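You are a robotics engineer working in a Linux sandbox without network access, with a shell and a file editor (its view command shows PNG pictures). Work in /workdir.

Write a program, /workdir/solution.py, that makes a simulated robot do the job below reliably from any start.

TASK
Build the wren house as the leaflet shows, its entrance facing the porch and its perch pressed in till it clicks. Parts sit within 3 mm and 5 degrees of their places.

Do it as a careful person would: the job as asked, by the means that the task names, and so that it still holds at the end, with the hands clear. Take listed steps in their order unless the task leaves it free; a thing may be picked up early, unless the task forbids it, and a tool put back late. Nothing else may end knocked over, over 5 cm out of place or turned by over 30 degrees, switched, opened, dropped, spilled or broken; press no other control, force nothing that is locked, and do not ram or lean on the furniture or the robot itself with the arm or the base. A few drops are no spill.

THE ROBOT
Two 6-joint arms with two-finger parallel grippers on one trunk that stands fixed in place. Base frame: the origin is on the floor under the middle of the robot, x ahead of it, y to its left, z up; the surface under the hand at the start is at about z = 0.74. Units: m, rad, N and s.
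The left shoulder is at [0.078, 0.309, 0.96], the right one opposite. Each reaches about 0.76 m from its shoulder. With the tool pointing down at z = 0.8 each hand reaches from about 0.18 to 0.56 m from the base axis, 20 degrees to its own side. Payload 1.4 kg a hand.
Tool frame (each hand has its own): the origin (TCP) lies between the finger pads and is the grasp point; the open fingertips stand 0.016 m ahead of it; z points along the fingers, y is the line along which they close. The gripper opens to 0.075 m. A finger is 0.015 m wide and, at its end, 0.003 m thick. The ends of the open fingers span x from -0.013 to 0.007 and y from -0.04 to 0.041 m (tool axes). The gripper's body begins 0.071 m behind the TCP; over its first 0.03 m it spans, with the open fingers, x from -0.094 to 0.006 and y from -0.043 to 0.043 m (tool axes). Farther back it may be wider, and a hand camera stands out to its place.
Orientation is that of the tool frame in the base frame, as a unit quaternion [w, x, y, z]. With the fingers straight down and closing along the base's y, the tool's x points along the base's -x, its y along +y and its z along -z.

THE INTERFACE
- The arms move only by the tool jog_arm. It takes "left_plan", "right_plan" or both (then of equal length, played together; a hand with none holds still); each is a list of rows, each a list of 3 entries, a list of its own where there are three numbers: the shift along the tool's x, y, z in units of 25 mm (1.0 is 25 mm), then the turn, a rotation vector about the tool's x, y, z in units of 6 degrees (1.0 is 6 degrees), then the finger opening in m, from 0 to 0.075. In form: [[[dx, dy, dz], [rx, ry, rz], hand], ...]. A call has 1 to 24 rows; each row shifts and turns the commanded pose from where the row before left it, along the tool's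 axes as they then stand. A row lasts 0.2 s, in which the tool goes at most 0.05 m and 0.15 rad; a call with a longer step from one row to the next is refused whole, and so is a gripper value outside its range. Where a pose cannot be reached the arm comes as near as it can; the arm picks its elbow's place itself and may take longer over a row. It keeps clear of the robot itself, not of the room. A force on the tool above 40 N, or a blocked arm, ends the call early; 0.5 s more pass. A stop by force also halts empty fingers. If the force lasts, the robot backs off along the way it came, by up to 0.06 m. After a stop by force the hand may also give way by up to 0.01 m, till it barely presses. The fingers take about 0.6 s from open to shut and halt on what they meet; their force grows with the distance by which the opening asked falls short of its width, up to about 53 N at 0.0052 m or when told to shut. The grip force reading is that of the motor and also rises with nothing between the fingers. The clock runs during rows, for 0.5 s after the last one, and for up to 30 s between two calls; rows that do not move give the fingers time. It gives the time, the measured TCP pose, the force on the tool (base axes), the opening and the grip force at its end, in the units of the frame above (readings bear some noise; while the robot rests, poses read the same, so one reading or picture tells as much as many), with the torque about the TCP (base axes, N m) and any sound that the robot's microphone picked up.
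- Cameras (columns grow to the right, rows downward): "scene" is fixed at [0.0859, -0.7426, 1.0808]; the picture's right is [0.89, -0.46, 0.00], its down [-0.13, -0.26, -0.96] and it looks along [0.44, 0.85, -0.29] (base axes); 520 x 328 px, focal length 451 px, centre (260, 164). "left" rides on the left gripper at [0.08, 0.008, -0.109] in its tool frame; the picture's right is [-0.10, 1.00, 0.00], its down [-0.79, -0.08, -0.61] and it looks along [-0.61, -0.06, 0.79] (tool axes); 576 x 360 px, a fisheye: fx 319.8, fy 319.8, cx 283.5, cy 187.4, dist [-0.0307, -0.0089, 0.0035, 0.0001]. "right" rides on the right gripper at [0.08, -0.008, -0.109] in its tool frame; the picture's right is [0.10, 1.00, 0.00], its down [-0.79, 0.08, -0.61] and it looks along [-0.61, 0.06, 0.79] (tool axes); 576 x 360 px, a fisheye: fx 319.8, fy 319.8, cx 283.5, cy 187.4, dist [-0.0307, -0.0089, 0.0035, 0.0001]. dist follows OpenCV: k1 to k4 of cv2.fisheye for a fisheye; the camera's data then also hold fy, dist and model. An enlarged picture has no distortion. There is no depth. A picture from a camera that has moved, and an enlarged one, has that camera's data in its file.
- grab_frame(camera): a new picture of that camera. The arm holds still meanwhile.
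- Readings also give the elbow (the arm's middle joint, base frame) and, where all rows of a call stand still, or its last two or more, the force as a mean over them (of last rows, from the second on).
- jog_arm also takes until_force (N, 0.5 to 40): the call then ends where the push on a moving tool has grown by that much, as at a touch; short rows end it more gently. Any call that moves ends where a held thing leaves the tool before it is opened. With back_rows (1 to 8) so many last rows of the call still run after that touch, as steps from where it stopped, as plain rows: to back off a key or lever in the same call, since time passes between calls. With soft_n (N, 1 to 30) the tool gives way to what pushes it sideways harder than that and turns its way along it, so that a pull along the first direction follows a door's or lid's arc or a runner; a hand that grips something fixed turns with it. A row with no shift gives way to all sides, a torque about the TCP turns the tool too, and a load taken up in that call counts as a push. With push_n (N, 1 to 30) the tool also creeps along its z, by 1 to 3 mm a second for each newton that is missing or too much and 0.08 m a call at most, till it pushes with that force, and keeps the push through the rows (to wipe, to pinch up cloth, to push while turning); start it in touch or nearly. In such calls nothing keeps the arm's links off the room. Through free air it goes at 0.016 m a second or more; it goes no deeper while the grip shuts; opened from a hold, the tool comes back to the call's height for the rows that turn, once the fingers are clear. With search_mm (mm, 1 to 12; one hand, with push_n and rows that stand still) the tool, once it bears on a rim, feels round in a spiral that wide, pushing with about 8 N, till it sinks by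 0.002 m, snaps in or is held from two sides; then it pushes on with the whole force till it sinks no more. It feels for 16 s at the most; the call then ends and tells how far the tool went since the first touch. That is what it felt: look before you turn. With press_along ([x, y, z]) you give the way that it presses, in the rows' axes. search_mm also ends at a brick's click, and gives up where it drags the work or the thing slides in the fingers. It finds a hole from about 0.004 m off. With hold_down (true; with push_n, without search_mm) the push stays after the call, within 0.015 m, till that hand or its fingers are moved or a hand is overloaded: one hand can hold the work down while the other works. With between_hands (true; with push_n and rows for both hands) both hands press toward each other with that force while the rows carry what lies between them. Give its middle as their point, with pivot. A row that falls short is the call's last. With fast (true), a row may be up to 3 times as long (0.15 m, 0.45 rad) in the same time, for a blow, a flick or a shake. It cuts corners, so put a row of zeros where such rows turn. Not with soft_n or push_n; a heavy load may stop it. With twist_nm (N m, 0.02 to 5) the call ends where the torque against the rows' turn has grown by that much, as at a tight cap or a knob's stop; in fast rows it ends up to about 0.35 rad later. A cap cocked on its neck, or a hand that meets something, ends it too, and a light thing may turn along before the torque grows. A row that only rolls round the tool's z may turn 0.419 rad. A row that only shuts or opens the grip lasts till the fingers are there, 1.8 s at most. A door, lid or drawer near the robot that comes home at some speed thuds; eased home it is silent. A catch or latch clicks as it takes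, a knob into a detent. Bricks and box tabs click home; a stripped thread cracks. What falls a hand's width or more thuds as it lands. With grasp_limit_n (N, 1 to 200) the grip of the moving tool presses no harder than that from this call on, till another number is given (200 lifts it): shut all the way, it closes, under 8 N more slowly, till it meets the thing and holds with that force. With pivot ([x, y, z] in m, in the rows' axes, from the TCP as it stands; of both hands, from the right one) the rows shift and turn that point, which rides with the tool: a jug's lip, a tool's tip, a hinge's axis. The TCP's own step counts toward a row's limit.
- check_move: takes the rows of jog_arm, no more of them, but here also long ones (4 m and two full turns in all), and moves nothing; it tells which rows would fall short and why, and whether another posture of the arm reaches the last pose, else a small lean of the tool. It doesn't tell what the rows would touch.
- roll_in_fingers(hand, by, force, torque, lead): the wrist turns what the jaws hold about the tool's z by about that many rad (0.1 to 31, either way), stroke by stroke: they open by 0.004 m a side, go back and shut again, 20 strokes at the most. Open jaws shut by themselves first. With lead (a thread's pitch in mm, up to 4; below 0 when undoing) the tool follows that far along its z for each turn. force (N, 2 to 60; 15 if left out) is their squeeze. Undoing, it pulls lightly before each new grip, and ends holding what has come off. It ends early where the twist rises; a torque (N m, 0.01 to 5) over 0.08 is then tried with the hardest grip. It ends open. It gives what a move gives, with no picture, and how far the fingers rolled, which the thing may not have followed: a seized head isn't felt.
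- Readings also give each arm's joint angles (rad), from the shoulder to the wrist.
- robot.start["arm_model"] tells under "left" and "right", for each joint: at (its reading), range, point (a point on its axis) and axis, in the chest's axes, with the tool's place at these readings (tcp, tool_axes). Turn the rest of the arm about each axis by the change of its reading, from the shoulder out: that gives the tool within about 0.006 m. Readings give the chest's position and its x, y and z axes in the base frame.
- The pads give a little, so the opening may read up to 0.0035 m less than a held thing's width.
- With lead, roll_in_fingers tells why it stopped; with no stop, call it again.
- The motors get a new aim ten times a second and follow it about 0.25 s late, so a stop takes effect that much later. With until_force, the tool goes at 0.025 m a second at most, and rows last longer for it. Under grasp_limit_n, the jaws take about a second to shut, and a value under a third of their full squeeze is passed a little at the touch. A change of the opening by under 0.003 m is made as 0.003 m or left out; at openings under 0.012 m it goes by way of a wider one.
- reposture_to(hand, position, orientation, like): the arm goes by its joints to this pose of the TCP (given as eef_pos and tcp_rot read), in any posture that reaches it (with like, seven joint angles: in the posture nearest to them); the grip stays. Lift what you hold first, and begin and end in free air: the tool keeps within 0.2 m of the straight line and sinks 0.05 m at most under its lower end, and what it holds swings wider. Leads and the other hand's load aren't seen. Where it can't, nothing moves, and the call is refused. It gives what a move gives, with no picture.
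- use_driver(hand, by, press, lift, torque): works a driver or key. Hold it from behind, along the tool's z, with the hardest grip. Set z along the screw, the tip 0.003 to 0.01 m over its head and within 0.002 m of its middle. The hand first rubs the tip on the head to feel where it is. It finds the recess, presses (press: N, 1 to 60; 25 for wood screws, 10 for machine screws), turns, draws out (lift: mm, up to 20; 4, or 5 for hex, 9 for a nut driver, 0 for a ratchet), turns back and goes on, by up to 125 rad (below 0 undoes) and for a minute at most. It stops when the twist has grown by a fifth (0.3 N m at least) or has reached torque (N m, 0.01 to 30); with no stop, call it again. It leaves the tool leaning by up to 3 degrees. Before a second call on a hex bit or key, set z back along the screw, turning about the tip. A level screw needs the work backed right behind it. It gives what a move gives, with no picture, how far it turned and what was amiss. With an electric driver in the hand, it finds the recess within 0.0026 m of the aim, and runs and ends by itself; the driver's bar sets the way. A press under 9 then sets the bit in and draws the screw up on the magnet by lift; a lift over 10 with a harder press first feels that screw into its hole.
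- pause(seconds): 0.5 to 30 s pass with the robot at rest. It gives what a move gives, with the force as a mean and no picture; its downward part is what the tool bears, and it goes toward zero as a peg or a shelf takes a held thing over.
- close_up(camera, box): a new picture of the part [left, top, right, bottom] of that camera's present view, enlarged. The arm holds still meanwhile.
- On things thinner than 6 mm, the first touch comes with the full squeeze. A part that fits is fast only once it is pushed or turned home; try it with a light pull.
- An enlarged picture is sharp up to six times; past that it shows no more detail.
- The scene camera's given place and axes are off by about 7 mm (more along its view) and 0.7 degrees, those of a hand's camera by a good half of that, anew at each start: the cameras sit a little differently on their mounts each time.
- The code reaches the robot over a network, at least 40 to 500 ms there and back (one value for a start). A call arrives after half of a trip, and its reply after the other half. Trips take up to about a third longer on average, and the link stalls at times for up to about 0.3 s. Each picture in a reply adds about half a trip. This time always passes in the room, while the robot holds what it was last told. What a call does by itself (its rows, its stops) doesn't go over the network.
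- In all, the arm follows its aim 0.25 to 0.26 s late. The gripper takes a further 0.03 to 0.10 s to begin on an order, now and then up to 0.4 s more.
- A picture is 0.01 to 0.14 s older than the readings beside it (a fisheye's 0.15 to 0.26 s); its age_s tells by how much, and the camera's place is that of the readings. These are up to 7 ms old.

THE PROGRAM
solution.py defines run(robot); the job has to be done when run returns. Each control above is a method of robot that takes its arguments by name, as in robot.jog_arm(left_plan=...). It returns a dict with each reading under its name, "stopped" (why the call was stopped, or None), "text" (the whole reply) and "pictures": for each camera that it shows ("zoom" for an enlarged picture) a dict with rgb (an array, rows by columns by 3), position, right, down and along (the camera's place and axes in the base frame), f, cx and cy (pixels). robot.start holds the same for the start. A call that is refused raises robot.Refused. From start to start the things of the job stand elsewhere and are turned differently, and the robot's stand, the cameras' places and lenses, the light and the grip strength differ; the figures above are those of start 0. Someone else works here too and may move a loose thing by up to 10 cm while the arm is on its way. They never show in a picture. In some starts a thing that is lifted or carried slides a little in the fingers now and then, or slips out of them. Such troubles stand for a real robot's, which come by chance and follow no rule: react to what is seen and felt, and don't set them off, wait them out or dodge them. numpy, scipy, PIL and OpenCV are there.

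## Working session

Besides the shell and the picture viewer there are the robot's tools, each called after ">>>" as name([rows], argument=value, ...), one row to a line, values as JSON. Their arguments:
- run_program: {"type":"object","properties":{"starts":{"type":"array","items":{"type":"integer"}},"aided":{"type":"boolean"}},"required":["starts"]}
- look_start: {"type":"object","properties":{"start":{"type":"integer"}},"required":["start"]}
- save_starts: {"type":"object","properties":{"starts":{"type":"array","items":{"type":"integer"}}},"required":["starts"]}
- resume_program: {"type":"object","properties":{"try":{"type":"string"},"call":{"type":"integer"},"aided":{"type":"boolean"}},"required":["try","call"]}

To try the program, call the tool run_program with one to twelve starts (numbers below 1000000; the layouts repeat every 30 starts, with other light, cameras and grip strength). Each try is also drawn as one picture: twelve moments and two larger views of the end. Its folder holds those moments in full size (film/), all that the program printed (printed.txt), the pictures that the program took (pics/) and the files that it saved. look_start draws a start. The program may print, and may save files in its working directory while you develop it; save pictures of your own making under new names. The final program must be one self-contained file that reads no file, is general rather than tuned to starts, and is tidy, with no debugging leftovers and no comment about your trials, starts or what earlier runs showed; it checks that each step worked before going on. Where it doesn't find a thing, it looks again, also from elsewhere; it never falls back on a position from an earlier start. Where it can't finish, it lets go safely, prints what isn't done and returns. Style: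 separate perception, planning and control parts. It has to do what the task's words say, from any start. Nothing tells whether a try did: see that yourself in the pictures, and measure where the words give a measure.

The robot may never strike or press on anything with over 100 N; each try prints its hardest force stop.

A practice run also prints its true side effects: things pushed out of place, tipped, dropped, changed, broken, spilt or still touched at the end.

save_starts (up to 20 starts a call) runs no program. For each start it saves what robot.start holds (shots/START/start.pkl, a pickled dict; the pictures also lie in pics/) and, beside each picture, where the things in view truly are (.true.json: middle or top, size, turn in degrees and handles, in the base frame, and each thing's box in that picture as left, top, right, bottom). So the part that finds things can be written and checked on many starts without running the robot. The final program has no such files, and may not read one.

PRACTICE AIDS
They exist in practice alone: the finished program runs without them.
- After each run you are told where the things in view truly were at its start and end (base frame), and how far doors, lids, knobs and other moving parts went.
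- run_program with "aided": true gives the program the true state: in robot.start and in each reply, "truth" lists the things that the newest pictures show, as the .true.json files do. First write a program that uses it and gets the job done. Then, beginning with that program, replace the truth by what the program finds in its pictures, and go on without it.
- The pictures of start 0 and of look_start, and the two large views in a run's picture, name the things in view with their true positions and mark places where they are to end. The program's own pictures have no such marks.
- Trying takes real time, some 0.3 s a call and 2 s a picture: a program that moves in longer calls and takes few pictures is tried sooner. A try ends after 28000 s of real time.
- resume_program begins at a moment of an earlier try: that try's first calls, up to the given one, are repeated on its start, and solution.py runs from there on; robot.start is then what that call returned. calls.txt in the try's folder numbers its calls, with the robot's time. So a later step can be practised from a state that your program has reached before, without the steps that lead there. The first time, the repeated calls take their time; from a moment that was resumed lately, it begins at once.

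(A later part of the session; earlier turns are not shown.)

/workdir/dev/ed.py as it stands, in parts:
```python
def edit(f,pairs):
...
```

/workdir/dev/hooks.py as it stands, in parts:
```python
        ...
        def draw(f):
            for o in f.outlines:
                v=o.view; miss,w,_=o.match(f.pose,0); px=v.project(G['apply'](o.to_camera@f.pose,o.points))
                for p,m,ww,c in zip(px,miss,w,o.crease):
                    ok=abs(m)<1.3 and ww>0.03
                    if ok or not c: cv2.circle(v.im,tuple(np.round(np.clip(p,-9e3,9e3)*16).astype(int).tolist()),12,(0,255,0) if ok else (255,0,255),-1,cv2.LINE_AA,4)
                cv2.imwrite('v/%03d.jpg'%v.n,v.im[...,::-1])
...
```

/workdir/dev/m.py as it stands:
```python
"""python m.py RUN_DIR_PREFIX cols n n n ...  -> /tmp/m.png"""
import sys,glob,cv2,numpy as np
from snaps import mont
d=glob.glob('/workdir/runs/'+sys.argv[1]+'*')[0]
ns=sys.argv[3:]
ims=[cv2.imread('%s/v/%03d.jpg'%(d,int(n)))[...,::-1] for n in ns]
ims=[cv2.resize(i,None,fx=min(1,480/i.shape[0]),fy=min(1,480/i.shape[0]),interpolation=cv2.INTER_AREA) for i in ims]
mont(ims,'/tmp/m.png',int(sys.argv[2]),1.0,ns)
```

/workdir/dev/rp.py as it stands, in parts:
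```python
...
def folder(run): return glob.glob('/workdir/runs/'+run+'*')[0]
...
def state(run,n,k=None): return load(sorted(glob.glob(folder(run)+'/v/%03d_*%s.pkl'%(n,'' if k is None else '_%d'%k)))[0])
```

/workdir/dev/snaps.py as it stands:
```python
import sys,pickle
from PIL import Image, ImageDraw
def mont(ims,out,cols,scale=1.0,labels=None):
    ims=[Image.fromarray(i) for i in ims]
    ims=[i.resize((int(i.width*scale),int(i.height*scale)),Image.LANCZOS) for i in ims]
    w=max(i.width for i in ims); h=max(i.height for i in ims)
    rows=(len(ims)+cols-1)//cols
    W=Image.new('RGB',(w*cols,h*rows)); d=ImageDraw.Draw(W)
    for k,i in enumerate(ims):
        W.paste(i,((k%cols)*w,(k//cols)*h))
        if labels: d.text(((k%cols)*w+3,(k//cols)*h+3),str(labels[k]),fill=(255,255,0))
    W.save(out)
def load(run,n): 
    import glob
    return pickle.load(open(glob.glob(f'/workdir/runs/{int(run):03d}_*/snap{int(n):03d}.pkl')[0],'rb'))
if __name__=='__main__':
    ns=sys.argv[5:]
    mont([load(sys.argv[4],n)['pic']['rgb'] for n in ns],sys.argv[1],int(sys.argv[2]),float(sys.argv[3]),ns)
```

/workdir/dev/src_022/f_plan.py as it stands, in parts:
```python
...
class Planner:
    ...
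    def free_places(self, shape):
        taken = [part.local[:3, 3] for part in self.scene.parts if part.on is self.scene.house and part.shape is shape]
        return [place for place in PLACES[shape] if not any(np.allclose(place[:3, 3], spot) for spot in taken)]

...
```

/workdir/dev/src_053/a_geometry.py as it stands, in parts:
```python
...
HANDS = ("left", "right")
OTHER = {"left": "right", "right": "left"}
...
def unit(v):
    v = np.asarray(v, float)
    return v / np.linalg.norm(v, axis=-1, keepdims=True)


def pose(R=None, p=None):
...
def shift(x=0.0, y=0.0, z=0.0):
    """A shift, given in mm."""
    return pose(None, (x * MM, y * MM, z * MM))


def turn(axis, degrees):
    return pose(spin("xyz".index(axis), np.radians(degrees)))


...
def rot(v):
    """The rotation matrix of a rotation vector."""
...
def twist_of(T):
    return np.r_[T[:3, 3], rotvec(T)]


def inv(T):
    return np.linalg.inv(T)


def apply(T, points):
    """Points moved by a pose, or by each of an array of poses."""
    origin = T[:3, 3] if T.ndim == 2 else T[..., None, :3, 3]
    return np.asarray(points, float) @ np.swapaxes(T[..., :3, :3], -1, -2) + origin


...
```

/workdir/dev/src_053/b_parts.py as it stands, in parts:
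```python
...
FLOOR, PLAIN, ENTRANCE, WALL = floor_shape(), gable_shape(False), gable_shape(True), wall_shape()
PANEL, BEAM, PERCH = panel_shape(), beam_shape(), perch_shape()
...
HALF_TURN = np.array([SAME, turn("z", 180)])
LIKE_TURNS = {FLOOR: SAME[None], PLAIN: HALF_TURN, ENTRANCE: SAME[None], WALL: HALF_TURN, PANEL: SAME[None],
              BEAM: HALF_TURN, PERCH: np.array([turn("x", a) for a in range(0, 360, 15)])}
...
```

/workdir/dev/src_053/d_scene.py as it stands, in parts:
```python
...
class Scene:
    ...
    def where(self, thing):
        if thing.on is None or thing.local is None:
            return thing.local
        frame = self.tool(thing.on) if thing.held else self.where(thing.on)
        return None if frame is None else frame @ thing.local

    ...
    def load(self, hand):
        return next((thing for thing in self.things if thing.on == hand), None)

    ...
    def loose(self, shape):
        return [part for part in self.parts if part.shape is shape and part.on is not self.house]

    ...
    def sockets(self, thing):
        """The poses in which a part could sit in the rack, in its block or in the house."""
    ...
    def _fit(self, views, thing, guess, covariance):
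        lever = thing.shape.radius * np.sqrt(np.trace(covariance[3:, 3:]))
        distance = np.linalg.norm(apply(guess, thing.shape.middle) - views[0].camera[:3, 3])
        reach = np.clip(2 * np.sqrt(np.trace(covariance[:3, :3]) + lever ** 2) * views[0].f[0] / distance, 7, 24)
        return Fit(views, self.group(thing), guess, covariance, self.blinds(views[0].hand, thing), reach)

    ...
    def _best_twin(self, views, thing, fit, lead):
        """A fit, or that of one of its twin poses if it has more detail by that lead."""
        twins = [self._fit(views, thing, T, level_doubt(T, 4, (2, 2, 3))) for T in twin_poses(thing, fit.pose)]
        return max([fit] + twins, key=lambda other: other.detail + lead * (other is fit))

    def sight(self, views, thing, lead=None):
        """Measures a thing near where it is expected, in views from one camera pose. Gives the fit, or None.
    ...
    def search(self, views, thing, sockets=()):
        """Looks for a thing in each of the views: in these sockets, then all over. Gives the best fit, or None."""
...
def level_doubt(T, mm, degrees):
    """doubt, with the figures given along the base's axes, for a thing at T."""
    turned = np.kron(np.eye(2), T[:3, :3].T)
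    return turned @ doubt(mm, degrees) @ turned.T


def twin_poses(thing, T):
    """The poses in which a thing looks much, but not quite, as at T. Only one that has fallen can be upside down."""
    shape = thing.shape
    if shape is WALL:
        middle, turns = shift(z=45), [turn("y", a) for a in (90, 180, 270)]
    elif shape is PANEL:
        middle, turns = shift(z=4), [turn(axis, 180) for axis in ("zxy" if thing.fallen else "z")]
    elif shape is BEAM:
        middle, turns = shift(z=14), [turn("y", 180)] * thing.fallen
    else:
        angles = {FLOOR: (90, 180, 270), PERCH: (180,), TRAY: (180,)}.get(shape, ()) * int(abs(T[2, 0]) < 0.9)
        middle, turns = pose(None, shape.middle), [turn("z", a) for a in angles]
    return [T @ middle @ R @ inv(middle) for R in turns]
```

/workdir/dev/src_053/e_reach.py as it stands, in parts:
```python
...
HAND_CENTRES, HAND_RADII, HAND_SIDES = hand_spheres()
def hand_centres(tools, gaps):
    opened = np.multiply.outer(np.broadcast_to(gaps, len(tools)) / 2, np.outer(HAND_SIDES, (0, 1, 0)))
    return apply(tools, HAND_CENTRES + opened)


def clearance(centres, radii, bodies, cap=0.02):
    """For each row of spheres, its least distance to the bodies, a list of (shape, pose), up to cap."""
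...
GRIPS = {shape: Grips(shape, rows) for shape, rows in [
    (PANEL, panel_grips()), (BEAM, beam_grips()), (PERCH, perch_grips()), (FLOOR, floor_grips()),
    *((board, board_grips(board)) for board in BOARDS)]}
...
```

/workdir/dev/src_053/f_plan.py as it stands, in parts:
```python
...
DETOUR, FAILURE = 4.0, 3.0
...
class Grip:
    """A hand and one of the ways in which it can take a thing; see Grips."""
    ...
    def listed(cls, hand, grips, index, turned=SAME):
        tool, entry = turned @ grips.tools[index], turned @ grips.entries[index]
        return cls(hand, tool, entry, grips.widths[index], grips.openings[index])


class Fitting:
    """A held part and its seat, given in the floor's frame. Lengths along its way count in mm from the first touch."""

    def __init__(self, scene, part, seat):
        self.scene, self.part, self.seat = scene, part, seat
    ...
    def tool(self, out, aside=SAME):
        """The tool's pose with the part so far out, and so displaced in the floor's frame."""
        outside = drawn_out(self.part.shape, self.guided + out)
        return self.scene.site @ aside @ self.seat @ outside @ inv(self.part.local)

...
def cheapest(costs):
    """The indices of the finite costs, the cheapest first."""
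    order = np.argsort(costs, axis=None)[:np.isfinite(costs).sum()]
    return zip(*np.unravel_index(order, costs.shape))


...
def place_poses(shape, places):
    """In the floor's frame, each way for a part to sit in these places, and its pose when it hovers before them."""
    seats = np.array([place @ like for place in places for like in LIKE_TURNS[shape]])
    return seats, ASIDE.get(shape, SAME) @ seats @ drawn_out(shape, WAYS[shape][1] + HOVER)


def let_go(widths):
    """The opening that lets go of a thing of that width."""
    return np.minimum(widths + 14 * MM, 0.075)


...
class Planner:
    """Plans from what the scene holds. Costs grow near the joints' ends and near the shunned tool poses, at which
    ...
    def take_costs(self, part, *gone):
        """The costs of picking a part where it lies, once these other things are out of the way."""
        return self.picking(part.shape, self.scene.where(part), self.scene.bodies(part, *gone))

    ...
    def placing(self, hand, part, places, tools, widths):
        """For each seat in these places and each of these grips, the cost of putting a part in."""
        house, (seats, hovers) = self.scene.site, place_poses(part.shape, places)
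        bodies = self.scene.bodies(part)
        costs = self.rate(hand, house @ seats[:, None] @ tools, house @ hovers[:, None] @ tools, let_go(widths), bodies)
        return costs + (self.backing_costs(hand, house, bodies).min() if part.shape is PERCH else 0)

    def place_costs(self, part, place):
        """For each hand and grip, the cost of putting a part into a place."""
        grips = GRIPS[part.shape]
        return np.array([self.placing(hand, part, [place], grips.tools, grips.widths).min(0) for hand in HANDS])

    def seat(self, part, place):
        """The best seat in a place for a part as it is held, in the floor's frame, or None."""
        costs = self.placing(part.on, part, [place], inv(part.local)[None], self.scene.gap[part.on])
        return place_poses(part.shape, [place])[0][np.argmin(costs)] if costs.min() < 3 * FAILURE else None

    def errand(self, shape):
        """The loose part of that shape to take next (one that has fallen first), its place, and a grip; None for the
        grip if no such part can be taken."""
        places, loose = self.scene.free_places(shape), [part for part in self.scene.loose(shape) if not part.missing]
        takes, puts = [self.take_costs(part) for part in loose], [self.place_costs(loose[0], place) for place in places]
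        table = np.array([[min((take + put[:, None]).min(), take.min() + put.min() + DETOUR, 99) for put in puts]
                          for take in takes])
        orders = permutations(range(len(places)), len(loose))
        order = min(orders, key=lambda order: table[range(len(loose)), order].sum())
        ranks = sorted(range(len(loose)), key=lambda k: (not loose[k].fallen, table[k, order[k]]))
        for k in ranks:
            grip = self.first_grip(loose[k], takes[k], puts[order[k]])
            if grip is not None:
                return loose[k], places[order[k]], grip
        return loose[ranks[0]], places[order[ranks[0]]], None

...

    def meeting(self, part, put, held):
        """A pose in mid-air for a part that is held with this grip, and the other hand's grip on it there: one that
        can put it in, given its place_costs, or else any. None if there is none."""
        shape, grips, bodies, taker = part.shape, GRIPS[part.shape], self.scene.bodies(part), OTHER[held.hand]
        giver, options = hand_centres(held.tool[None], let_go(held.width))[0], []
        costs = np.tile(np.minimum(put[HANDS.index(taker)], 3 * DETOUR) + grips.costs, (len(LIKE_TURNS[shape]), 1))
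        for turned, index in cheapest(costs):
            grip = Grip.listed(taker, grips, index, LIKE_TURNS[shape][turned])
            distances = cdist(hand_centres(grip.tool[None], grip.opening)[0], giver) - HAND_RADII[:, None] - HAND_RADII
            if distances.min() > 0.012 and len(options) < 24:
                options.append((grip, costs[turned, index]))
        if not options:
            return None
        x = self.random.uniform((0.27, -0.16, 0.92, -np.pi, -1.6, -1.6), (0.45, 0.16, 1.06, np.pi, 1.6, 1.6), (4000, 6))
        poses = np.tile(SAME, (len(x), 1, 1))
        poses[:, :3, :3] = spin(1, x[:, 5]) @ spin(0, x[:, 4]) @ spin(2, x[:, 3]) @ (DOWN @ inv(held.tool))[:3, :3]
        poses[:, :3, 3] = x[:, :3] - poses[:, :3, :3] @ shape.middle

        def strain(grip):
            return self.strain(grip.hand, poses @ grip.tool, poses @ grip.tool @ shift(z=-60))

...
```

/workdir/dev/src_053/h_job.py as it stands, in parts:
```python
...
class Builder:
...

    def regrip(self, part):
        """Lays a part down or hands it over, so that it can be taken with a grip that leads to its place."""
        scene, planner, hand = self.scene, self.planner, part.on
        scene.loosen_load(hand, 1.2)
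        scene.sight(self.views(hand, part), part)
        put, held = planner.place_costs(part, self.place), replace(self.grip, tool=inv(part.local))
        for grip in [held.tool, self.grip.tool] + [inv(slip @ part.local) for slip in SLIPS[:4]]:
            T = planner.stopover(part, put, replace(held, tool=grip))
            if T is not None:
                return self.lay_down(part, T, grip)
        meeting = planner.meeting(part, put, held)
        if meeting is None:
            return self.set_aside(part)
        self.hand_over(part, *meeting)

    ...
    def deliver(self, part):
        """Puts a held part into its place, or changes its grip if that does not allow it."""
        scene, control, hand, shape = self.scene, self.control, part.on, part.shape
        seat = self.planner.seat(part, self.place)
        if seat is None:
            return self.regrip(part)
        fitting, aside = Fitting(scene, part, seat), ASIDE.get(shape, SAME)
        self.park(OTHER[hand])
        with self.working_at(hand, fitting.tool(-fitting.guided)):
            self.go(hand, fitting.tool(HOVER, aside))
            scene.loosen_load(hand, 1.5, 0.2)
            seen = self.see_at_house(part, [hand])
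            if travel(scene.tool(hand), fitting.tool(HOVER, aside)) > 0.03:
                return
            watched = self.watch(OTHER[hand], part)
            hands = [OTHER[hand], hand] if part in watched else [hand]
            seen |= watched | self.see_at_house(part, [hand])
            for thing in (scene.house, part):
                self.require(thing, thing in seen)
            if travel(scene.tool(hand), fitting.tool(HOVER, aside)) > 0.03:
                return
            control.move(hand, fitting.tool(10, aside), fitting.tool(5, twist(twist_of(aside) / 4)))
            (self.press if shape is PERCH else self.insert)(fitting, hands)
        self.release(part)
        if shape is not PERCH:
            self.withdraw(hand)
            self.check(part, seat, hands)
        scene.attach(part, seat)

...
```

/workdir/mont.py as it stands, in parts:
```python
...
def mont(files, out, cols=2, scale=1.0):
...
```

```bash
cd /workdir/dev; cat > /tmp/e2.py <<'EOF'
from ed import edit
edit('f_plan.py',[
('''    def place_costs(self, part, place):
        """For each hand and grip, the cost of putting a part into a place."""
        grips = GRIPS[part.shape]
        return np.array([self.placing(hand, part, [place], grips.tools, grips.widths).min(0) for hand in HANDS])

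    def seat(self, part, place):
        """The best seat in a place for a part as it is held, in the floor's frame, or None."""
        costs = self.placing(part.on, part, [place], inv(part.local)[None], self.scene.gap[part.on])
        return place_poses(part.shape, [place])[0][np.argmin(costs)] if costs.min() < 3 * FAILURE else None
''','''    def place_costs(self, part, places):
        """For each hand and grip, the cost of putting a part into one of these places."""
        grips = GRIPS[part.shape]
        return np.array([self.placing(hand, part, places, grips.tools, grips.widths).min(0) for hand in HANDS])

    def seat(self, part, places):
        """The best seat in these places for a part as it is held, in the floor's frame, or None."""
        costs = self.placing(part.on, part, places, inv(part.local)[None], self.scene.gap[part.on])
        return place_poses(part.shape, places)[0][np.argmin(costs)] if costs.min() < 3 * FAILURE else None
'''),
('''        takes, puts = [self.take_costs(part) for part in loose], [self.place_costs(loose[0], place) for place in places]
''','''        takes, puts = [self.take_costs(part) for part in loose], [self.place_costs(loose[0], [T]) for T in places]
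'''),
('''        can put it in, given its place_costs, or else any. None if there is none."""
        shape, grips, bodies, taker = part.shape, GRIPS[part.shape], self.scene.bodies(part), OTHER[held.hand]
        giver, options = hand_centres(held.tool[None], let_go(held.width))[0], []
        costs = np.tile(np.minimum(put[HANDS.index(taker)], 3 * DETOUR) + grips.costs, (len(LIKE_TURNS[shape]), 1))
        for turned, index in cheapest(costs):
            grip = Grip.listed(taker, grips, index, LIKE_TURNS[shape][turned])
            distances = cdist(hand_centres(grip.tool[None], grip.opening)[0], giver) - HAND_RADII[:, None] - HAND_RADII
            if distances.min() > 0.012 and len(options) < 24:
                options.append((grip, costs[turned, index]))
        if not options:
''','''        can put it in, given its place_costs, or else one that leads to that. None if there is none."""
        shape, bodies, options = part.shape, self.scene.bodies(part), self.second_grips(part.shape, put, held)[:24]
        if not options:
'''),
('''    def meeting(self, part, put, held):
''','''    def second_grips(self, shape, put, held):
        """(grip, cost) for the other hand beside this grip, the cheapest first. One that cannot put the part in should
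        leave room for the first hand to take it back with one that can."""
        grips, likes, arm, options = GRIPS[shape], LIKE_TURNS[shape], HANDS.index(held.hand), []
        finals = [Grip.listed(held.hand, grips, index, like)
                  for index, in list(cheapest(put[arm] + grips.costs))[:16] for like in likes[:2]]
        for index, like in product(range(len(grips.costs)), likes):
            grip, cost = Grip.listed(OTHER[held.hand], grips, index, like), put[1 - arm, index]
            if held.leaves_room(grip):
                if cost > 3 * DETOUR:
                    cost = DETOUR * (3 + 3 * 0.7 ** sum(map(grip.leaves_room, finals)) + self.random.random() / 2)
                options.append((grip, cost + grips.costs[index]))
        return sorted(options, key=lambda option: option[1])

    def meeting(self, part, put, held):
'''),
('''        return cls(hand, tool, entry, grips.widths[index], grips.openings[index])
''','''        return cls(hand, tool, entry, grips.widths[index], grips.openings[index])

    def leaves_room(self, other):
        """Whether another hand can take the thing over from this grip with that one."""
        mine, others = hand_centres(np.array([self.tool, other.tool]), (let_go(self.width), other.opening))
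        return (cdist(mine, others) - HAND_RADII[:, None] - HAND_RADII).min() > 0.012
'''),
])
edit('h_job.py',[
('''        put, held = planner.place_costs(part, self.place), replace(self.grip, tool=inv(part.local))
''','''        put, held = planner.place_costs(part, places), replace(self.grip, tool=inv(part.local))
'''),
('''    def regrip(self, part):
        """Lays a part down or hands it over, so that it can be taken with a grip that leads to its place."""
''','''    def regrip(self, part, places):
        """Lays a part down or hands it over, so that it can be taken with a grip that leads to one of these places."""
'''),
('''        """Puts a held part into its place, or changes its grip if that does not allow it."""
        scene, control, hand, shape = self.scene, self.control, part.on, part.shape
        seat = self.planner.seat(part, self.place)
        if seat is None:
            return self.regrip(part)
''','''        """Puts a held part into its place, or changes its grip if that does not allow it. For a part that has fallen
        any free place will do."""
        scene, control, hand, shape = self.scene, self.control, part.on, part.shape
        for places in [[self.place]] + [scene.free_places(shape)] * part.fallen:
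            seat = self.planner.seat(part, places)
            if seat is not None:
                break
        else:
            return self.regrip(part, places)
'''),
])
EOF
PYTHONPATH=$PYTHONPATH:/workdir/dev python /tmp/e2.py
cat > t_meet.py <<'EOF'
from rp import *
np.set_printoptions(precision=1,suppress=True,linewidth=200)
def md(T): x=twist_of(T); return np.r_[x[:3]*1e3,np.degrees(x[3:])]
for n in (28,31,34,43,46):
    sc,views,th,D=state('053_start409',n); pl=Planner(sc); print('view',n,th.on)
    for places in ([p] for p in sc.free_places(WALL)):
        put=pl.place_costs(th,places); print('  put',put.min(1),np.isfinite(put).sum(1))
        held=Grip(th.on,inv(th.local),inv(th.local),0.01,0.034)
        for k in range(5):
            arm=HANDS.index(held.hand)
            if np.isfinite(pl.placing(held.hand,th,places,held.tool[None],0.01)).any(): print('    can place'); break
            t0=time.time(); m=pl.meeting(th,put,held)
            if m is None: print('    none'); break
            held=m[1]; print('    ',held.hand,md(held.tool),'%.1fs'%(time.time()-t0))
EOF
python t_meet.py
```

```text
view 28 left
  put [0.1 0.1] [10 27]
     right [  31.8   -0.    81.6 -166.3    0.    68.9] 0.4s
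    can place
  put [0.1 inf] [8 0]
     right [ -0.   12.6 -11.5  69.3 -69.3  69.3] 0.3s
     left [   0.   -0.   82. -180.    0.    0.] 0.1s
    can place
view 31 right
  put [0.1 0.1] [10 27]
    can place
  put [0.1 inf] [8 0]
     left [ -0.  -13.5 -14.  -46.7  46.7  80.9] 0.1s
     right [ 39.6  -0.   37.2 -68.9   0.  166.3] 0.3s
     left [   2.8   -0.    83.  -178.5    0.    23.5] 0.1s
    can place
view 34 left
  put [0.1 0.1] [10 27]
     right [   2.8    0.    82.7   -0.  -165.    -0. ] 0.4s
    can place
  put [0.1 inf] [8 0]
     right [ -3.8   0.  -10.7   0.   20.    0. ] 0.3s
     left [ -2.8   0.   83.    0.  165.    0. ] 0.1s
    can place
view 43 right
  put [0.1 0.1] [10 27]
    can place
  put [0.1 inf] [8 0]
     left [ 40.7   0.   41.2   0.  -70.    0. ] 0.1s
     right [-41.    0.   42.2   0.   75.    0. ] 0.2s
     left [   0.   -0.   82. -180.    0.    0.] 0.1s
    can place
view 46 left
  put [0.1 0.1] [10 27]
     right [   2.8    0.    82.7   -0.  -165.    -0. ] 0.2s
    can place
  put [0.1 inf] [8 0]
     right [  41.    -0.    42.2 -109.6    0.   142.8] 0.3s
     left [   2.8   -0.    83.  -178.5    0.    23.5] 0.1s
    can place
```

```bash
cd /workdir/dev; cat > t_lean.py <<'EOF'
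from rp import *
import d_scene
np.set_printoptions(precision=1,suppress=True,linewidth=200)
run=sys.argv[1]; k=int(sys.argv[2]); ims=[]
for n in map(int,sys.argv[3:]):
    sc,views,th,D=load(glob.glob(folder(run)+'/v/%03d_search_%d.pkl'%(n,k))[0]); fits=[]
    f0=sc._fit
    def g(*a,**kw): f=f0(*a,**kw); fits.append(f); return f
    sc._fit=g
    r=sc.search(views,th,sc.sockets(th))
    print('view',n)
    for f in sorted(fits,key=lambda f:-f.merit)[:8]:
        c=clearance(apply(f.pose[None],th.shape.skin),0,[b for b in sc.bodies(th)])[0]
        print('   %s %.2f/%d merit %.0f detail %.0f'%('*' if f is r else ' ',f.share,f.count,f.merit,f.detail),apply(f.pose,th.shape.middle)*1e3,f.pose[:3,0],'clear %.1f'%(c*1e3),'low %.1f'%(apply(f.pose,th.shape.skin)[:,2].min()*1e3))
    ims.append(draw(views[0],[r],1))
snaps.mont(ims,'/tmp/m.png',3,1)
EOF
python t_lean.py 053_start433 11 85 86 88 92 94
```

```text
view 85
     0.96/76 merit 72 detail 75 [346.7 -20.1 763.5] [-0.4  0.5  0.8] clear 2.9 low 743.1
     0.81/58 merit 37 detail 54 [345.3 -22.4 773.9] [-0.3  0.4  0.9] clear 8.1 low 752.3
     0.81/58 merit 37 detail 54 [345.3 -22.4 773.9] [-0.3  0.4  0.9] clear 8.2 low 752.1
     0.81/58 merit 37 detail 54 [346.  -22.6 771.5] [-0.3  0.4  0.8] clear 7.4 low 750.2
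     0.78/29 merit 17 detail 27 [346.6 -20.2 766.4] [ 0.   0.5 -0.9] clear -5.1 low 752.4
     0.00/0 merit -0 detail 0 [ 208.8 -285.8  776.7] [-0.  0. -1.] clear -5.1 low 758.1
     0.60/36 merit 0 detail 29 [344.  -15.  768.7] [-0.2 -0.5  0.9] clear -7.2 low 747.3
     0.60/36 merit 0 detail 29 [344.  -15.  768.7] [-0.2 -0.5  0.9] clear -7.2 low 747.1
view 86
   * 0.97/72 merit 69 detail 71 [352.3 -16.2 751.8] [ 0.  1. -0.] clear -7.7 low 746.2
     0.75/116 merit 59 detail 105 [345.5 -42.5 766.1] [-0.2 -0.8  0.5] clear 8.1 low 752.1
     0.75/116 merit 59 detail 105 [345.5 -42.5 766.1] [-0.2 -0.8  0.5] clear 7.4 low 750.2
     0.76/113 merit 59 detail 102 [346.4 -37.8 764. ] [-0.2 -0.9  0.4] clear 1.9 low 750.2
     0.76/113 merit 59 detail 102 [346.3 -37.8 764. ] [-0.2 -0.9  0.4] clear 1.9 low 750.1
     0.74/111 merit 53 detail 99 [346.1 -40.4 764.5] [-0.2 -0.8  0.5] clear 5.1 low 749.5
     0.73/110 merit 50 detail 98 [346.1 -40.4 764.5] [-0.2 -0.8  0.5] clear 5.9 low 749.5
     0.73/112 merit 49 detail 99 [345.6 -42.8 765.8] [-0.2 -0.8  0.5] clear 9.6 low 749.3
view 88
   * 0.91/93 merit 80 detail 90 [348.8 -28.6 762.2] [ 0.   0.9 -0.5] clear -1.7 low 751.0
     1.00/68 merit 68 detail 68 [350.4 -15.1 750.9] [-0.2  1.  -0. ] clear -6.8 low 745.3
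     0.78/64 merit 37 detail 59 [347.7 -18.  755.4] [-0.3  1.   0. ] clear -7.4 low 749.8
     0.68/92 merit 27 detail 79 [349.6 -30.9 761.4] [-0.  -0.9  0.5] clear -2.6 low 746.2
     0.65/97 merit 19 detail 81 [348.3 -35.  767. ] [-0.  -0.8  0.5] clear 1.4 low 750.4
     0.65/97 merit 19 detail 81 [348.3 -35.  767. ] [-0.  -0.8  0.5] clear 1.2 low 750.4
     0.65/93 merit 18 detail 78 [348.2 -30.  764.4] [ 0.  -0.9  0.4] clear -2.8 low 751.6
     0.65/93 merit 18 detail 78 [348.2 -30.  764.4] [ 0.  -0.9  0.4] clear -1.8 low 751.4
view 92
   * 0.97/72 merit 69 detail 71 [352.3 -16.2 751.7] [ 0.  1. -0.] clear -7.8 low 746.1
     0.76/78 merit 42 detail 71 [344.4 -44.8 767.3] [ 0.4  0.4 -0.8] clear 18.6 low 752.1
     0.69/107 merit 36 detail 93 [344.1 -44.2 769.2] [-0.4 -0.4  0.8] clear 16.4 low 748.4
     0.69/106 merit 34 detail 92 [344.2 -44.2 769.1] [-0.4 -0.4  0.8] clear 16.3 low 748.4
     0.68/101 merit 29 detail 87 [345.7 -39.3 765.4] [-0.2 -0.9  0.4] clear 2.8 low 751.7
     0.68/101 merit 29 detail 87 [345.7 -39.3 765.5] [-0.2 -0.9  0.4] clear 2.8 low 752.1
     0.66/99 merit 23 detail 84 [346.3 -40.4 764.1] [-0.2 -0.8  0.5] clear 5.0 low 749.1
     0.66/99 merit 23 detail 84 [346.4 -40.4 764.1] [-0.2 -0.8  0.5] clear 5.9 low 749.0
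view 94
   * 0.91/73 merit 63 detail 71 [358.8 -14.2 747.6] [ 0.3  0.9 -0. ] clear -5.8 low 742.1
     0.88/76 merit 61 detail 73 [354.3 -16.9 752.6] [ 0.3  1.  -0. ] clear -5.7 low 747.0
     0.88/76 merit 61 detail 73 [353.1 -17.9 754. ] [ 0.3  1.  -0. ] clear -3.7 low 747.8
     0.75/88 merit 44 detail 79 [353.  -19.3 753.7] [-0.3 -1.   0.1] clear -7.1 low 746.8
     0.75/88 merit 44 detail 79 [353.  -19.3 753.7] [-0.3 -1.   0.1] clear -8.6 low 746.8
     0.69/88 merit 28 detail 76 [353.1 -18.7 753.7] [-0.2 -1.   0. ] clear -8.8 low 748.1
     0.66/99 merit 24 detail 84 [342.9 -33.4 763. ] [-0.5 -0.7  0.5] clear 1.5 low 748.6
     0.66/98 merit 22 detail 83 [342.9 -33.4 763. ] [-0.5 -0.7  0.5] clear 1.5 low 748.7
```

```bash
cd /workdir/dev; cat > /tmp/e3.py <<'EOF'
from ed import edit
edit('d_scene.py',[
('''        twins = [self._fit(views, thing, T, level_doubt(T, 4, (2, 2, 3))) for T in twin_poses(thing, fit.pose)]
        return max([fit] + twins, key=lambda other: other.detail + lead * (other is fit))
''','''        degrees = 12 if thing.shape is PERCH and thing.fallen else (2, 2, 3)
        twins = [self._fit(views, thing, T, level_doubt(T, 4, degrees)) for T in twin_poses(thing, fit.pose)]
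        return max([fit] + twins, key=lambda other: other.detail + lead * (other is fit))
'''),
('''        middle, turns = pose(None, shape.middle), [turn("z", a) for a in angles]
''','''        middle, turns = pose(None, shape.middle), [turn("z", a) for a in angles]
        if shape is PERCH and thing.fallen:
            level = unit(np.cross((1, 0, 0), T[2, :3]) + (0, 1e-6, 0))
            turns += [R @ pose(rot(np.radians(tilt) * level)) for R in HALF_TURN for tilt in (-80, -40, 40, 80)]
'''),
])
EOF
PYTHONPATH=$PYTHONPATH:/workdir/dev python /tmp/e3.py;  python t_lean.py 053_start433 11 86 88 92 94 97 100 | grep -A3 view; grep "search perch" ../runs/053_start433/log.txt | cut -c1-100
```

```text
view 86
   * 0.94/118 merit 106 detail 116 [350.7 -15.1 754.6] [-0.3  0.8  0.5] clear -0.9 low 739.9
     0.83/110 merit 77 detail 103 [353.1 -17.8 749.8] [ 0.4 -0.2 -0.9] clear -1.5 low 734.0
     0.89/89 merit 72 detail 86 [344.8 -40.3 766.4] [ 0.3  0.8 -0.5] clear 10.3 low 754.6
--
view 88
   * 0.93/115 merit 103 detail 113 [350.4 -13.5 749.6] [-0.4  0.7  0.6] clear -3.4 low 731.9
     0.91/93 merit 80 detail 90 [348.7 -28.1 762.2] [-0.   0.9 -0.5] clear -2.6 low 751.0
     1.00/68 merit 68 detail 68 [350.4 -15.1 750.9] [-0.2  1.  -0. ] clear -6.8 low 745.3
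--
view 92
   * 0.93/113 merit 101 detail 111 [351.2 -14.6 753.4] [-0.3  0.8  0.5] clear -1.4 low 738.1
     0.90/103 merit 85 detail 99 [344.2 -43.1 767.8] [ 0.4  0.3 -0.9] clear 18.6 low 751.2
     0.78/119 merit 70 detail 109 [352.2 -19.3 752.4] [-0.4  0.   0.9] clear 1.4 low 730.4
--
view 94
     0.85/101 merit 74 detail 96 [354.2 -20.3 751.3] [ 0.6 -0.  -0.8] clear 3.4 low 736.9
   * 0.90/89 merit 74 detail 86 [359.2 -12.  747.7] [-0.1  0.9  0.5] clear -7.7 low 733.2
     0.89/78 merit 63 detail 75 [352.9 -18.3 754. ] [ 0.3  0.9 -0.1] clear -3.3 low 747.9
         v004r search perch ok 0.90/121  s-1
         v085r search perch FAIL 0.96/76  
         v086r search perch ok 0.97/72 [ -5.1 -10.5 -20.3  14.8   2.9 -31.4] s-1
         v088r search perch ok 0.91/93 [-17.5   6.4   7.9 -81.   21.9  21.5] s-1
         v091r search perch FAIL 0.97/32  
         v092r search perch ok 0.97/72 [ 17.2  -1.6  -6.2  81.2 -20.6 -20.1] s-1
         v094r search perch ok 0.91/73 [ -2.3  -8.6  -0.   -0.   -0.  -15.9] s-1
         v096r search perch ok 0.87/103 [-18.3  12.6  12.8  -0.2  21.2  19.6] s-1
         v098r search perch ok 0.90/77 [-6.  21.9  0.  -0.  -0.  39.4] s-1
         v100r search perch ok 1.00/70 [-6.2 19.8  0.  -0.2 -0.1 36.7] s-1
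         v104r search perch ok 0.67/43 [ 131.2  183.8    0.5    0.1    0.2 -149.5] s-1
         v106r search perch ok 0.78/116 [ -54.4   -7.3   39.4   18.2 -116.4   11.8] s-1
         v108r search perch ok 0.79/117 [ 188.2  169.9    0.4    0.1    0.2 -151.6] s-1
         v110r search perch ok 0.79/117 [ 261.    27.6   25.2  112.  -115.2   73.1] s-1
         v112r search perch ok 0.89/90 [255.5  71.4   0.    0.    0.1 127.3] s-1
         v114r search perch ok 0.93/90 [-16.    7.5   7.2 -82.9  22.8  21.8] s-1
         v117r search perch ok 0.85/77 [ 10.6   0.4 -21.9  87.3   1.  -44.4] s-1
         v119r search perch ok 0.90/92 [-0.8 13.   0.   0.1  0.  25.1] s-1
         v121r search perch ok 0.90/76 [-0.2 -2.7 -0.  -0.1  0.  -5.5] s-1Traceback (most recent call last):
  File "/workdir/dev/t_lean.py", line 6, in <module>
    sc,views,th,D=load(glob.glob(folder(run)+'/v/%03d_search_%d.pkl'%(n,k))[0]); fits=[]
                       ~~~~~~~~~~~~~~~~~~~~~~~~~~~~~~~~~~~~~~~~~~~~~~~~~~~~^^^
IndexError: list index out of range
```

```bash
cd /workdir/dev; cat > t_perch_fallen.py <<'EOF'
from rp import *
np.set_printoptions(precision=1,suppress=True,linewidth=200)
for d in sorted(glob.glob('/workdir/runs/05[1-3]_*')):
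    if '053_start433' in d: continue
    for f in sorted(glob.glob(d+'/v/*_11.pkl')):
        sc,views,th,D=load(f)
        if not th.fallen or th.held: continue
        if 'search' in f: r=sc.search(views,th,sc.sockets(th))
        else: r=sc.sight(views,th,0)
        if r is not None: T=sc.where(th); print(f[14:],'%.2f/%d'%(r.share,r.count),apply(T,PERCH.middle)*1e3,T[:3,0],'<<<' if abs(T[2,0])>0.15 else '')
sc,views,th,D=load(glob.glob(folder('053_start433')+'/v/086_search_11.pkl')[0]); sc.search(views,th,sc.sockets(th)); pl=Planner(sc)
for dz in (0,4,8):
    th.local=shift(z=4*(dz>0))@th.local
    c=pl.take_costs(th); print(dz,np.isfinite(c).sum(),c.min(), pl.errand(PERCH)[2] is not None)
EOF
time python t_perch_fallen.py
```

```text
051_start342/v/081_search_11.pkl 0.97/110 [ 411.9 -235.8  755. ] [ 1.   0.2 -0. ] 
051_start342/v/082_sight_11.pkl 0.97/121 [ 412.1 -235.5  754.9] [ 1.   0.2 -0. ] 
051_start342/v/083_sight_11.pkl 0.99/135 [ 412.  -235.5  755. ] [ 1.   0.2 -0. ] 
051_start342/v/084_sight_11.pkl 0.97/131 [ 412.  -235.4  755. ] [ 1.   0.2 -0. ] 
051_start342/v/087_sight_11.pkl 1.00/136 [ 394.8 -133.8  747.4] [ 1.   0.2 -0. ] 
051_start342/v/088_sight_11.pkl 1.00/134 [ 395.7 -132.8  746.5] [ 1.   0.2 -0. ] 
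051_start342/v/089_sight_11.pkl 1.00/137 [ 395.3 -133.   746.4] [ 1.   0.2 -0. ] 
052_start401/v/094_search_11.pkl 0.92/139 [ 533.4 -107.5  746. ] [-0.4 -0.9  0. ] 
052_start401/v/095_sight_11.pkl 1.00/151 [ 533.3 -107.6  746. ] [-0.4 -0.9  0. ] 
052_start401/v/096_sight_11.pkl 0.98/147 [ 533.3 -107.5  745.9] [-0.4 -0.9  0. ] 
052_start401/v/097_sight_11.pkl 0.93/141 [ 533.2 -107.4  745.9] [-0.4 -0.9  0. ] 
052_start401/v/100_sight_11.pkl 0.98/149 [519.9 -51.7 746.7] [-0.2 -1.   0. ] 
052_start401/v/101_sight_11.pkl 1.00/136 [520.8 -51.8 746.4] [-0.2 -1.  -0. ] 
052_start401/v/102_sight_11.pkl 0.99/134 [520.5 -52.4 746.3] [-0.2 -1.   0. ] 
052_start403/v/100_search_11.pkl 0.99/143 [ 266.2 -198.6  755. ] [-0.9 -0.5  0. ] 
052_start403/v/101_sight_11.pkl 0.99/142 [ 266.1 -198.5  755. ] [-0.9 -0.5  0. ] 
052_start403/v/102_sight_11.pkl 1.00/137 [ 266.1 -198.5  755. ] [-0.9 -0.5  0. ] 
052_start403/v/103_sight_11.pkl 0.99/135 [ 266.  -198.5  755. ] [-0.9 -0.5  0. ] 
052_start405/v/095_search_11.pkl 0.74/86 [ 286.6 -292.1  761.4] [-0.6  0.6  0.5] <<<
052_start405/v/096_sight_11.pkl 0.75/89 [ 287.  -292.3  760.2] [-0.6  0.6  0.5] <<<
052_start405/v/097_sight_11.pkl 0.81/123 [ 291.5 -296.3  752.7] [-0.7  0.7  0.4] <<<
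052_start405/v/098_sight_11.pkl 0.82/88 [ 291.6 -297.5  753.9] [ 0.7 -0.7 -0.3] <<<
052_start405/v/101_sight_11.pkl 0.94/117 [ 310.3 -262.   755.1] [ 0.2 -1.   0. ] 
052_start405/v/102_search_11.pkl 0.90/112 [ 309.9 -261.2  755. ] [ 0.2 -1.  -0. ] 
052_start405/v/103_sight_11.pkl 0.97/122 [ 309.9 -261.3  755. ] [ 0.2 -1.  -0. ] 
052_start405/v/104_sight_11.pkl 1.00/135 [ 309.2 -260.3  755.3] [ 0.2 -1.  -0. ] 
052_start405/v/105_sight_11.pkl 0.98/129 [ 309.2 -260.3  755.3] [ 0.2 -1.  -0. ] 
052_start411/v/090_search_11.pkl 0.92/71 [ 408.3 -207.4  755. ] [ 1.  -0.3  0. ] 
052_start411/v/091_sight_11.pkl 0.98/89 [ 408.1 -207.   755. ] [ 1.  -0.3  0. ] 
052_start411/v/092_sight_11.pkl 0.99/134 [ 408. -207.  755.] [ 1.  -0.3  0. ] 
052_start411/v/093_sight_11.pkl 0.99/132 [ 407.9 -206.9  755.1] [ 1.  -0.3  0. ] 
052_start411/v/096_sight_11.pkl 0.99/134 [ 411.  -219.4  755.6] [-0.  1. -0.] 
052_start411/v/097_sight_11.pkl 1.00/135 [ 411.  -220.3  756.2] [-0.  1. -0.] 
052_start411/v/098_sight_11.pkl 0.91/123 [ 411.  -220.1  756.1] [-0.  1. -0.] 
052_start415/v/116_search_11.pkl 0.96/120 [ 307.7 -155.2  755. ] [ 0.7  0.7 -0. ] 
052_start415/v/117_sight_11.pkl 1.00/123 [ 307.7 -155.2  755. ] [ 0.7  0.7 -0. ] 
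052_start415/v/118_sight_11.pkl 0.99/134 [ 307.7 -155.1  755.1] [ 0.7  0.7 -0. ] 
052_start415/v/119_sight_11.pkl 0.99/133 [ 307.6 -155.   755.1] [ 0.7  0.7 -0. ] 
052_start415/v/122_sight_11.pkl 0.99/133 [ 325.8 -135.9  755.5] [ 1.   0.2 -0. ] 
052_start415/v/123_sight_11.pkl 1.00/143 [ 325.6 -135.9  755.7] [ 1.   0.2 -0. ] 
052_start415/v/124_sight_11.pkl 1.00/143 [ 325.7 -135.9  755.5] [ 1.   0.2 -0. ] 
052_start419/v/100_search_11.pkl 0.82/93 [234.6 -56.1 753.1] [-0.6  0.5 -0.6] <<<
052_start419/v/104_search_11.pkl 0.75/115 [405.1 -96.8 768. ] [-0.2  0.5  0.8] <<<
052_start419/v/105_sight_11.pkl 0.97/127 [ 433.9 -103.4  746. ] [ 1.   0.2 -0. ] 
052_start419/v/106_sight_11.pkl 0.99/138 [ 433.3 -103.4  746.1] [ 1.   0.2 -0. ] 
052_start419/v/107_sight_11.pkl 1.00/136 [ 433.6 -103.5  746. ] [ 1.   0.2 -0. ] 
053_start423/v/101_search_11.pkl 0.96/110 [ 432.  -124.3  746.1] [ 0.9  0.4 -0. ] 
053_start423/v/102_sight_11.pkl 0.96/110 [ 431.3 -124.4  746.1] [ 0.9  0.4 -0. ] 
053_start423/v/103_sight_11.pkl 0.85/40 [ 430.7 -125.1  746.3] [ 0.9  0.4 -0. ] 
053_start423/v/104_sight_11.pkl 0.97/146 [ 430.6 -125.1  746.3] [ 0.9  0.4 -0. ] 
053_start423/v/107_sight_11.pkl 1.00/55 [ 397.4 -105.4  747.4] [ 1.   0.3 -0. ] 
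053_start423/v/108_sight_11.pkl 1.00/135 [ 398.2 -105.4  747.6] [ 1.   0.3 -0. ] 
053_start423/v/109_sight_11.pkl 1.00/137 [ 398.5 -105.3  747.6] [ 1.   0.3 -0. ] 
053_start427/v/091_search_11.pkl 1.00/85 [ 294.7 -102.6  755. ] [-0.9 -0.5 -0. ] 
053_start427/v/092_sight_11.pkl 1.00/84 [ 294.8 -102.2  755. ] [-0.9 -0.5 -0. ] 
053_start427/v/093_sight_11.pkl 0.99/126 [ 294.8 -102.5  755. ] [-0.9 -0.5  0. ] 
053_start427/v/094_sight_11.pkl 0.98/132 [ 294.8 -102.4  755. ] [-0.9 -0.5  0. ] 
053_start427/v/097_sight_11.pkl 0.99/134 [ 278.2 -161.2  756.7] [-0.7 -0.7  0. ] 
053_start427/v/098_sight_11.pkl 0.99/146 [ 278.4 -161.   756.6] [-0.7 -0.7 -0. ] 
053_start427/v/099_sight_11.pkl 1.00/144 [ 278.2 -160.8  756.3] [-0.7 -0.7 -0. ] 
053_start435/v/086_search_11.pkl 0.93/115 [ 286.3 -302.9  755. ] [ 0.9 -0.5 -0. ] 
053_start435/v/087_sight_11.pkl 0.99/136 [ 286.3 -302.3  755. ] [ 0.8 -0.5  0. ] 
053_start435/v/088_sight_11.pkl 1.00/135 [ 285.9 -301.7  755.2] [ 0.8 -0.5  0. ] 
053_start435/v/089_sight_11.pkl 0.99/132 [ 285.9 -301.6  755.3] [ 0.8 -0.5 -0. ] 
053_start435/v/092_sight_11.pkl 0.99/134 [ 334.4 -262.2  755.4] [ 0.4 -0.9  0. ] 
053_start435/v/093_sight_11.pkl 0.99/134 [ 334.2 -262.3  755.9] [ 0.4 -0.9 -0. ] 
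053_start435/v/094_sight_11.pkl 0.90/122 [ 334.5 -262.7  757.5] [ 0.4 -0.8  0.5] <<<
0 1 1.724956863885453 True
4 15 0.9205423388927589 True
8 21 0.8146958924206182 True
real	1m14.713s
user	1m44.258s
sys	0m1.910s
```

```bash
cd /workdir/dev; grep "v09[3-8].*perch\|v10[0-7].*perch" ../runs/052_start405/log.txt ../runs/052_start419/log.txt ../runs/053_start435/log.txt| cut -c8-150; python m.py 052_start405 4 95 96 97 98; cp /tmp/m.png /tmp/a.png; python m.py 052_start419 4 100 104 105 106; cp /tmp/m.png /tmp/b.png;  python m.py 053_start435 4 92 93 94 95; python - <<'EOF'
import cv2,numpy as np
ims=[cv2.imread(f) for f in ('/tmp/a.png','/tmp/b.png','/tmp/m.png')]; w=max(i.shape[1] for i in ims)
cv2.imwrite('/tmp/m.png',np.vstack([np.pad(i,((0,0),(0,w-i.shape[1]),(0,0))) for i in ims]))
EOF
```

```text
/052_start405/log.txt:         v093r sight perch ok 0.95/127 [ 0.5  0.1  0.3  0.  -0.1  0. ] s1
/052_start405/log.txt:         v094r sight perch ok 0.91/49 [-0.4  0.3  0.7  0.  -0.9  0.1] s0
/052_start405/log.txt:         v095r search perch ok 0.74/86 [ -36.7   -1.4   13.5    0.7 -149.5   -3. ] s-1
/052_start405/log.txt:         v096r sight perch ok 0.75/89 [-1.   0.1  0.8  0.1 -0.5  0.2] s0
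/052_start405/log.txt:         v097r sight perch ok 0.81/123 [-9.9 -0.6  4.8  2.1 -7.3  1.2] s36
/052_start405/log.txt:         v098r sight perch ok 0.66/81 [ 1.2 -0.8  0.1 -0.5  0.1  0.1] s2
/052_start405/log.txt:         v101r sight perch FAIL 0.74/111  
/052_start405/log.txt:         v102r search perch ok 0.90/112 [-35.3  -0.6  -0.2  -1.  178.4  23.4] s-1
/052_start405/log.txt:         v103r sight perch ok 0.97/122 [ 0.1  0.   0.1 -0.   0.   0.1] s0
/052_start405/log.txt:         v104r sight perch ok 1.00/135 [-2.6 -1.5 -0.5 -0.2  0.2  0. ] s9
/052_start405/log.txt:         v105r sight perch ok 0.98/129 [ 0.5 -0.2  0.3 -0.  -0.1 -0. ] s2
/052_start405/log.txt:         v107r sight perch ok 0.97/69 [-1.6 -0.  -0.1 -0.   0.4 -0. ] s1
/052_start419/log.txt:         v097r sight perch ok 1.00/135 [-0.5  2.2  0.4  0.3  0.1 -1. ] s4
/052_start419/log.txt:         v098r sight perch ok 1.00/126 [-0.3  0.5  0.   0.1  0.   0. ] s1
/052_start419/log.txt:         v100r search perch ok 0.82/82 [-220.1  107.4  -61.8  -16.3   33.1  124.4] s-1
/052_start419/log.txt:         v101r sight perch ok 0.49/49 [ 0.2  1.2  0.   0.  -0.   1.5] s5
/052_start419/log.txt:         v104l search perch ok 0.75/114 [-218.5  -69.2   -0.1    0.1    0.    50.6] s-1
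/052_start419/log.txt:         v105l sight perch ok 0.96/126 [ -30.4   -0.9   -0.     0.     0.4 -179.5] s20698
/052_start419/log.txt:         v106l sight perch ok 0.99/138 [-2.1 -1.4 -0.3 -0.2  0.2 -0.2] s5
/052_start419/log.txt:         v107l sight perch ok 1.00/136 [ 0.9  0.2 -0.2  0.   0.   0.1] s3
/053_start435/log.txt:         v093r sight perch ok 0.99/134 [ 0.2 -0.1  0.5  0.2  0.5  0.4] s0
/053_start435/log.txt:         v094r sight perch ok 0.93/121 [ 0.5 -0.1  0.3 -0.1 -0.2 -0.1] s2
/053_start435/log.txt:         v096r sight perch ok 0.99/76 [-0.7 -0.1  0.5 -0.  -0.7 -0.1] s0
/053_start435/log.txt:         v098l sight perch ok 0.95/72 [ 0.2  0.1  1.  -0.  -1.8  0.1] s1
/053_start435/log.txt:         v100r sight perch ok 1.00/74 [-0.  -0.  -0.  -0.  -0.2 -0. ] s0
/053_start435/log.txt:         v104r sight perch ok 0.91/41 [-0.  -0.  -0.1 -0.  -0.2 -0. ] s0
```

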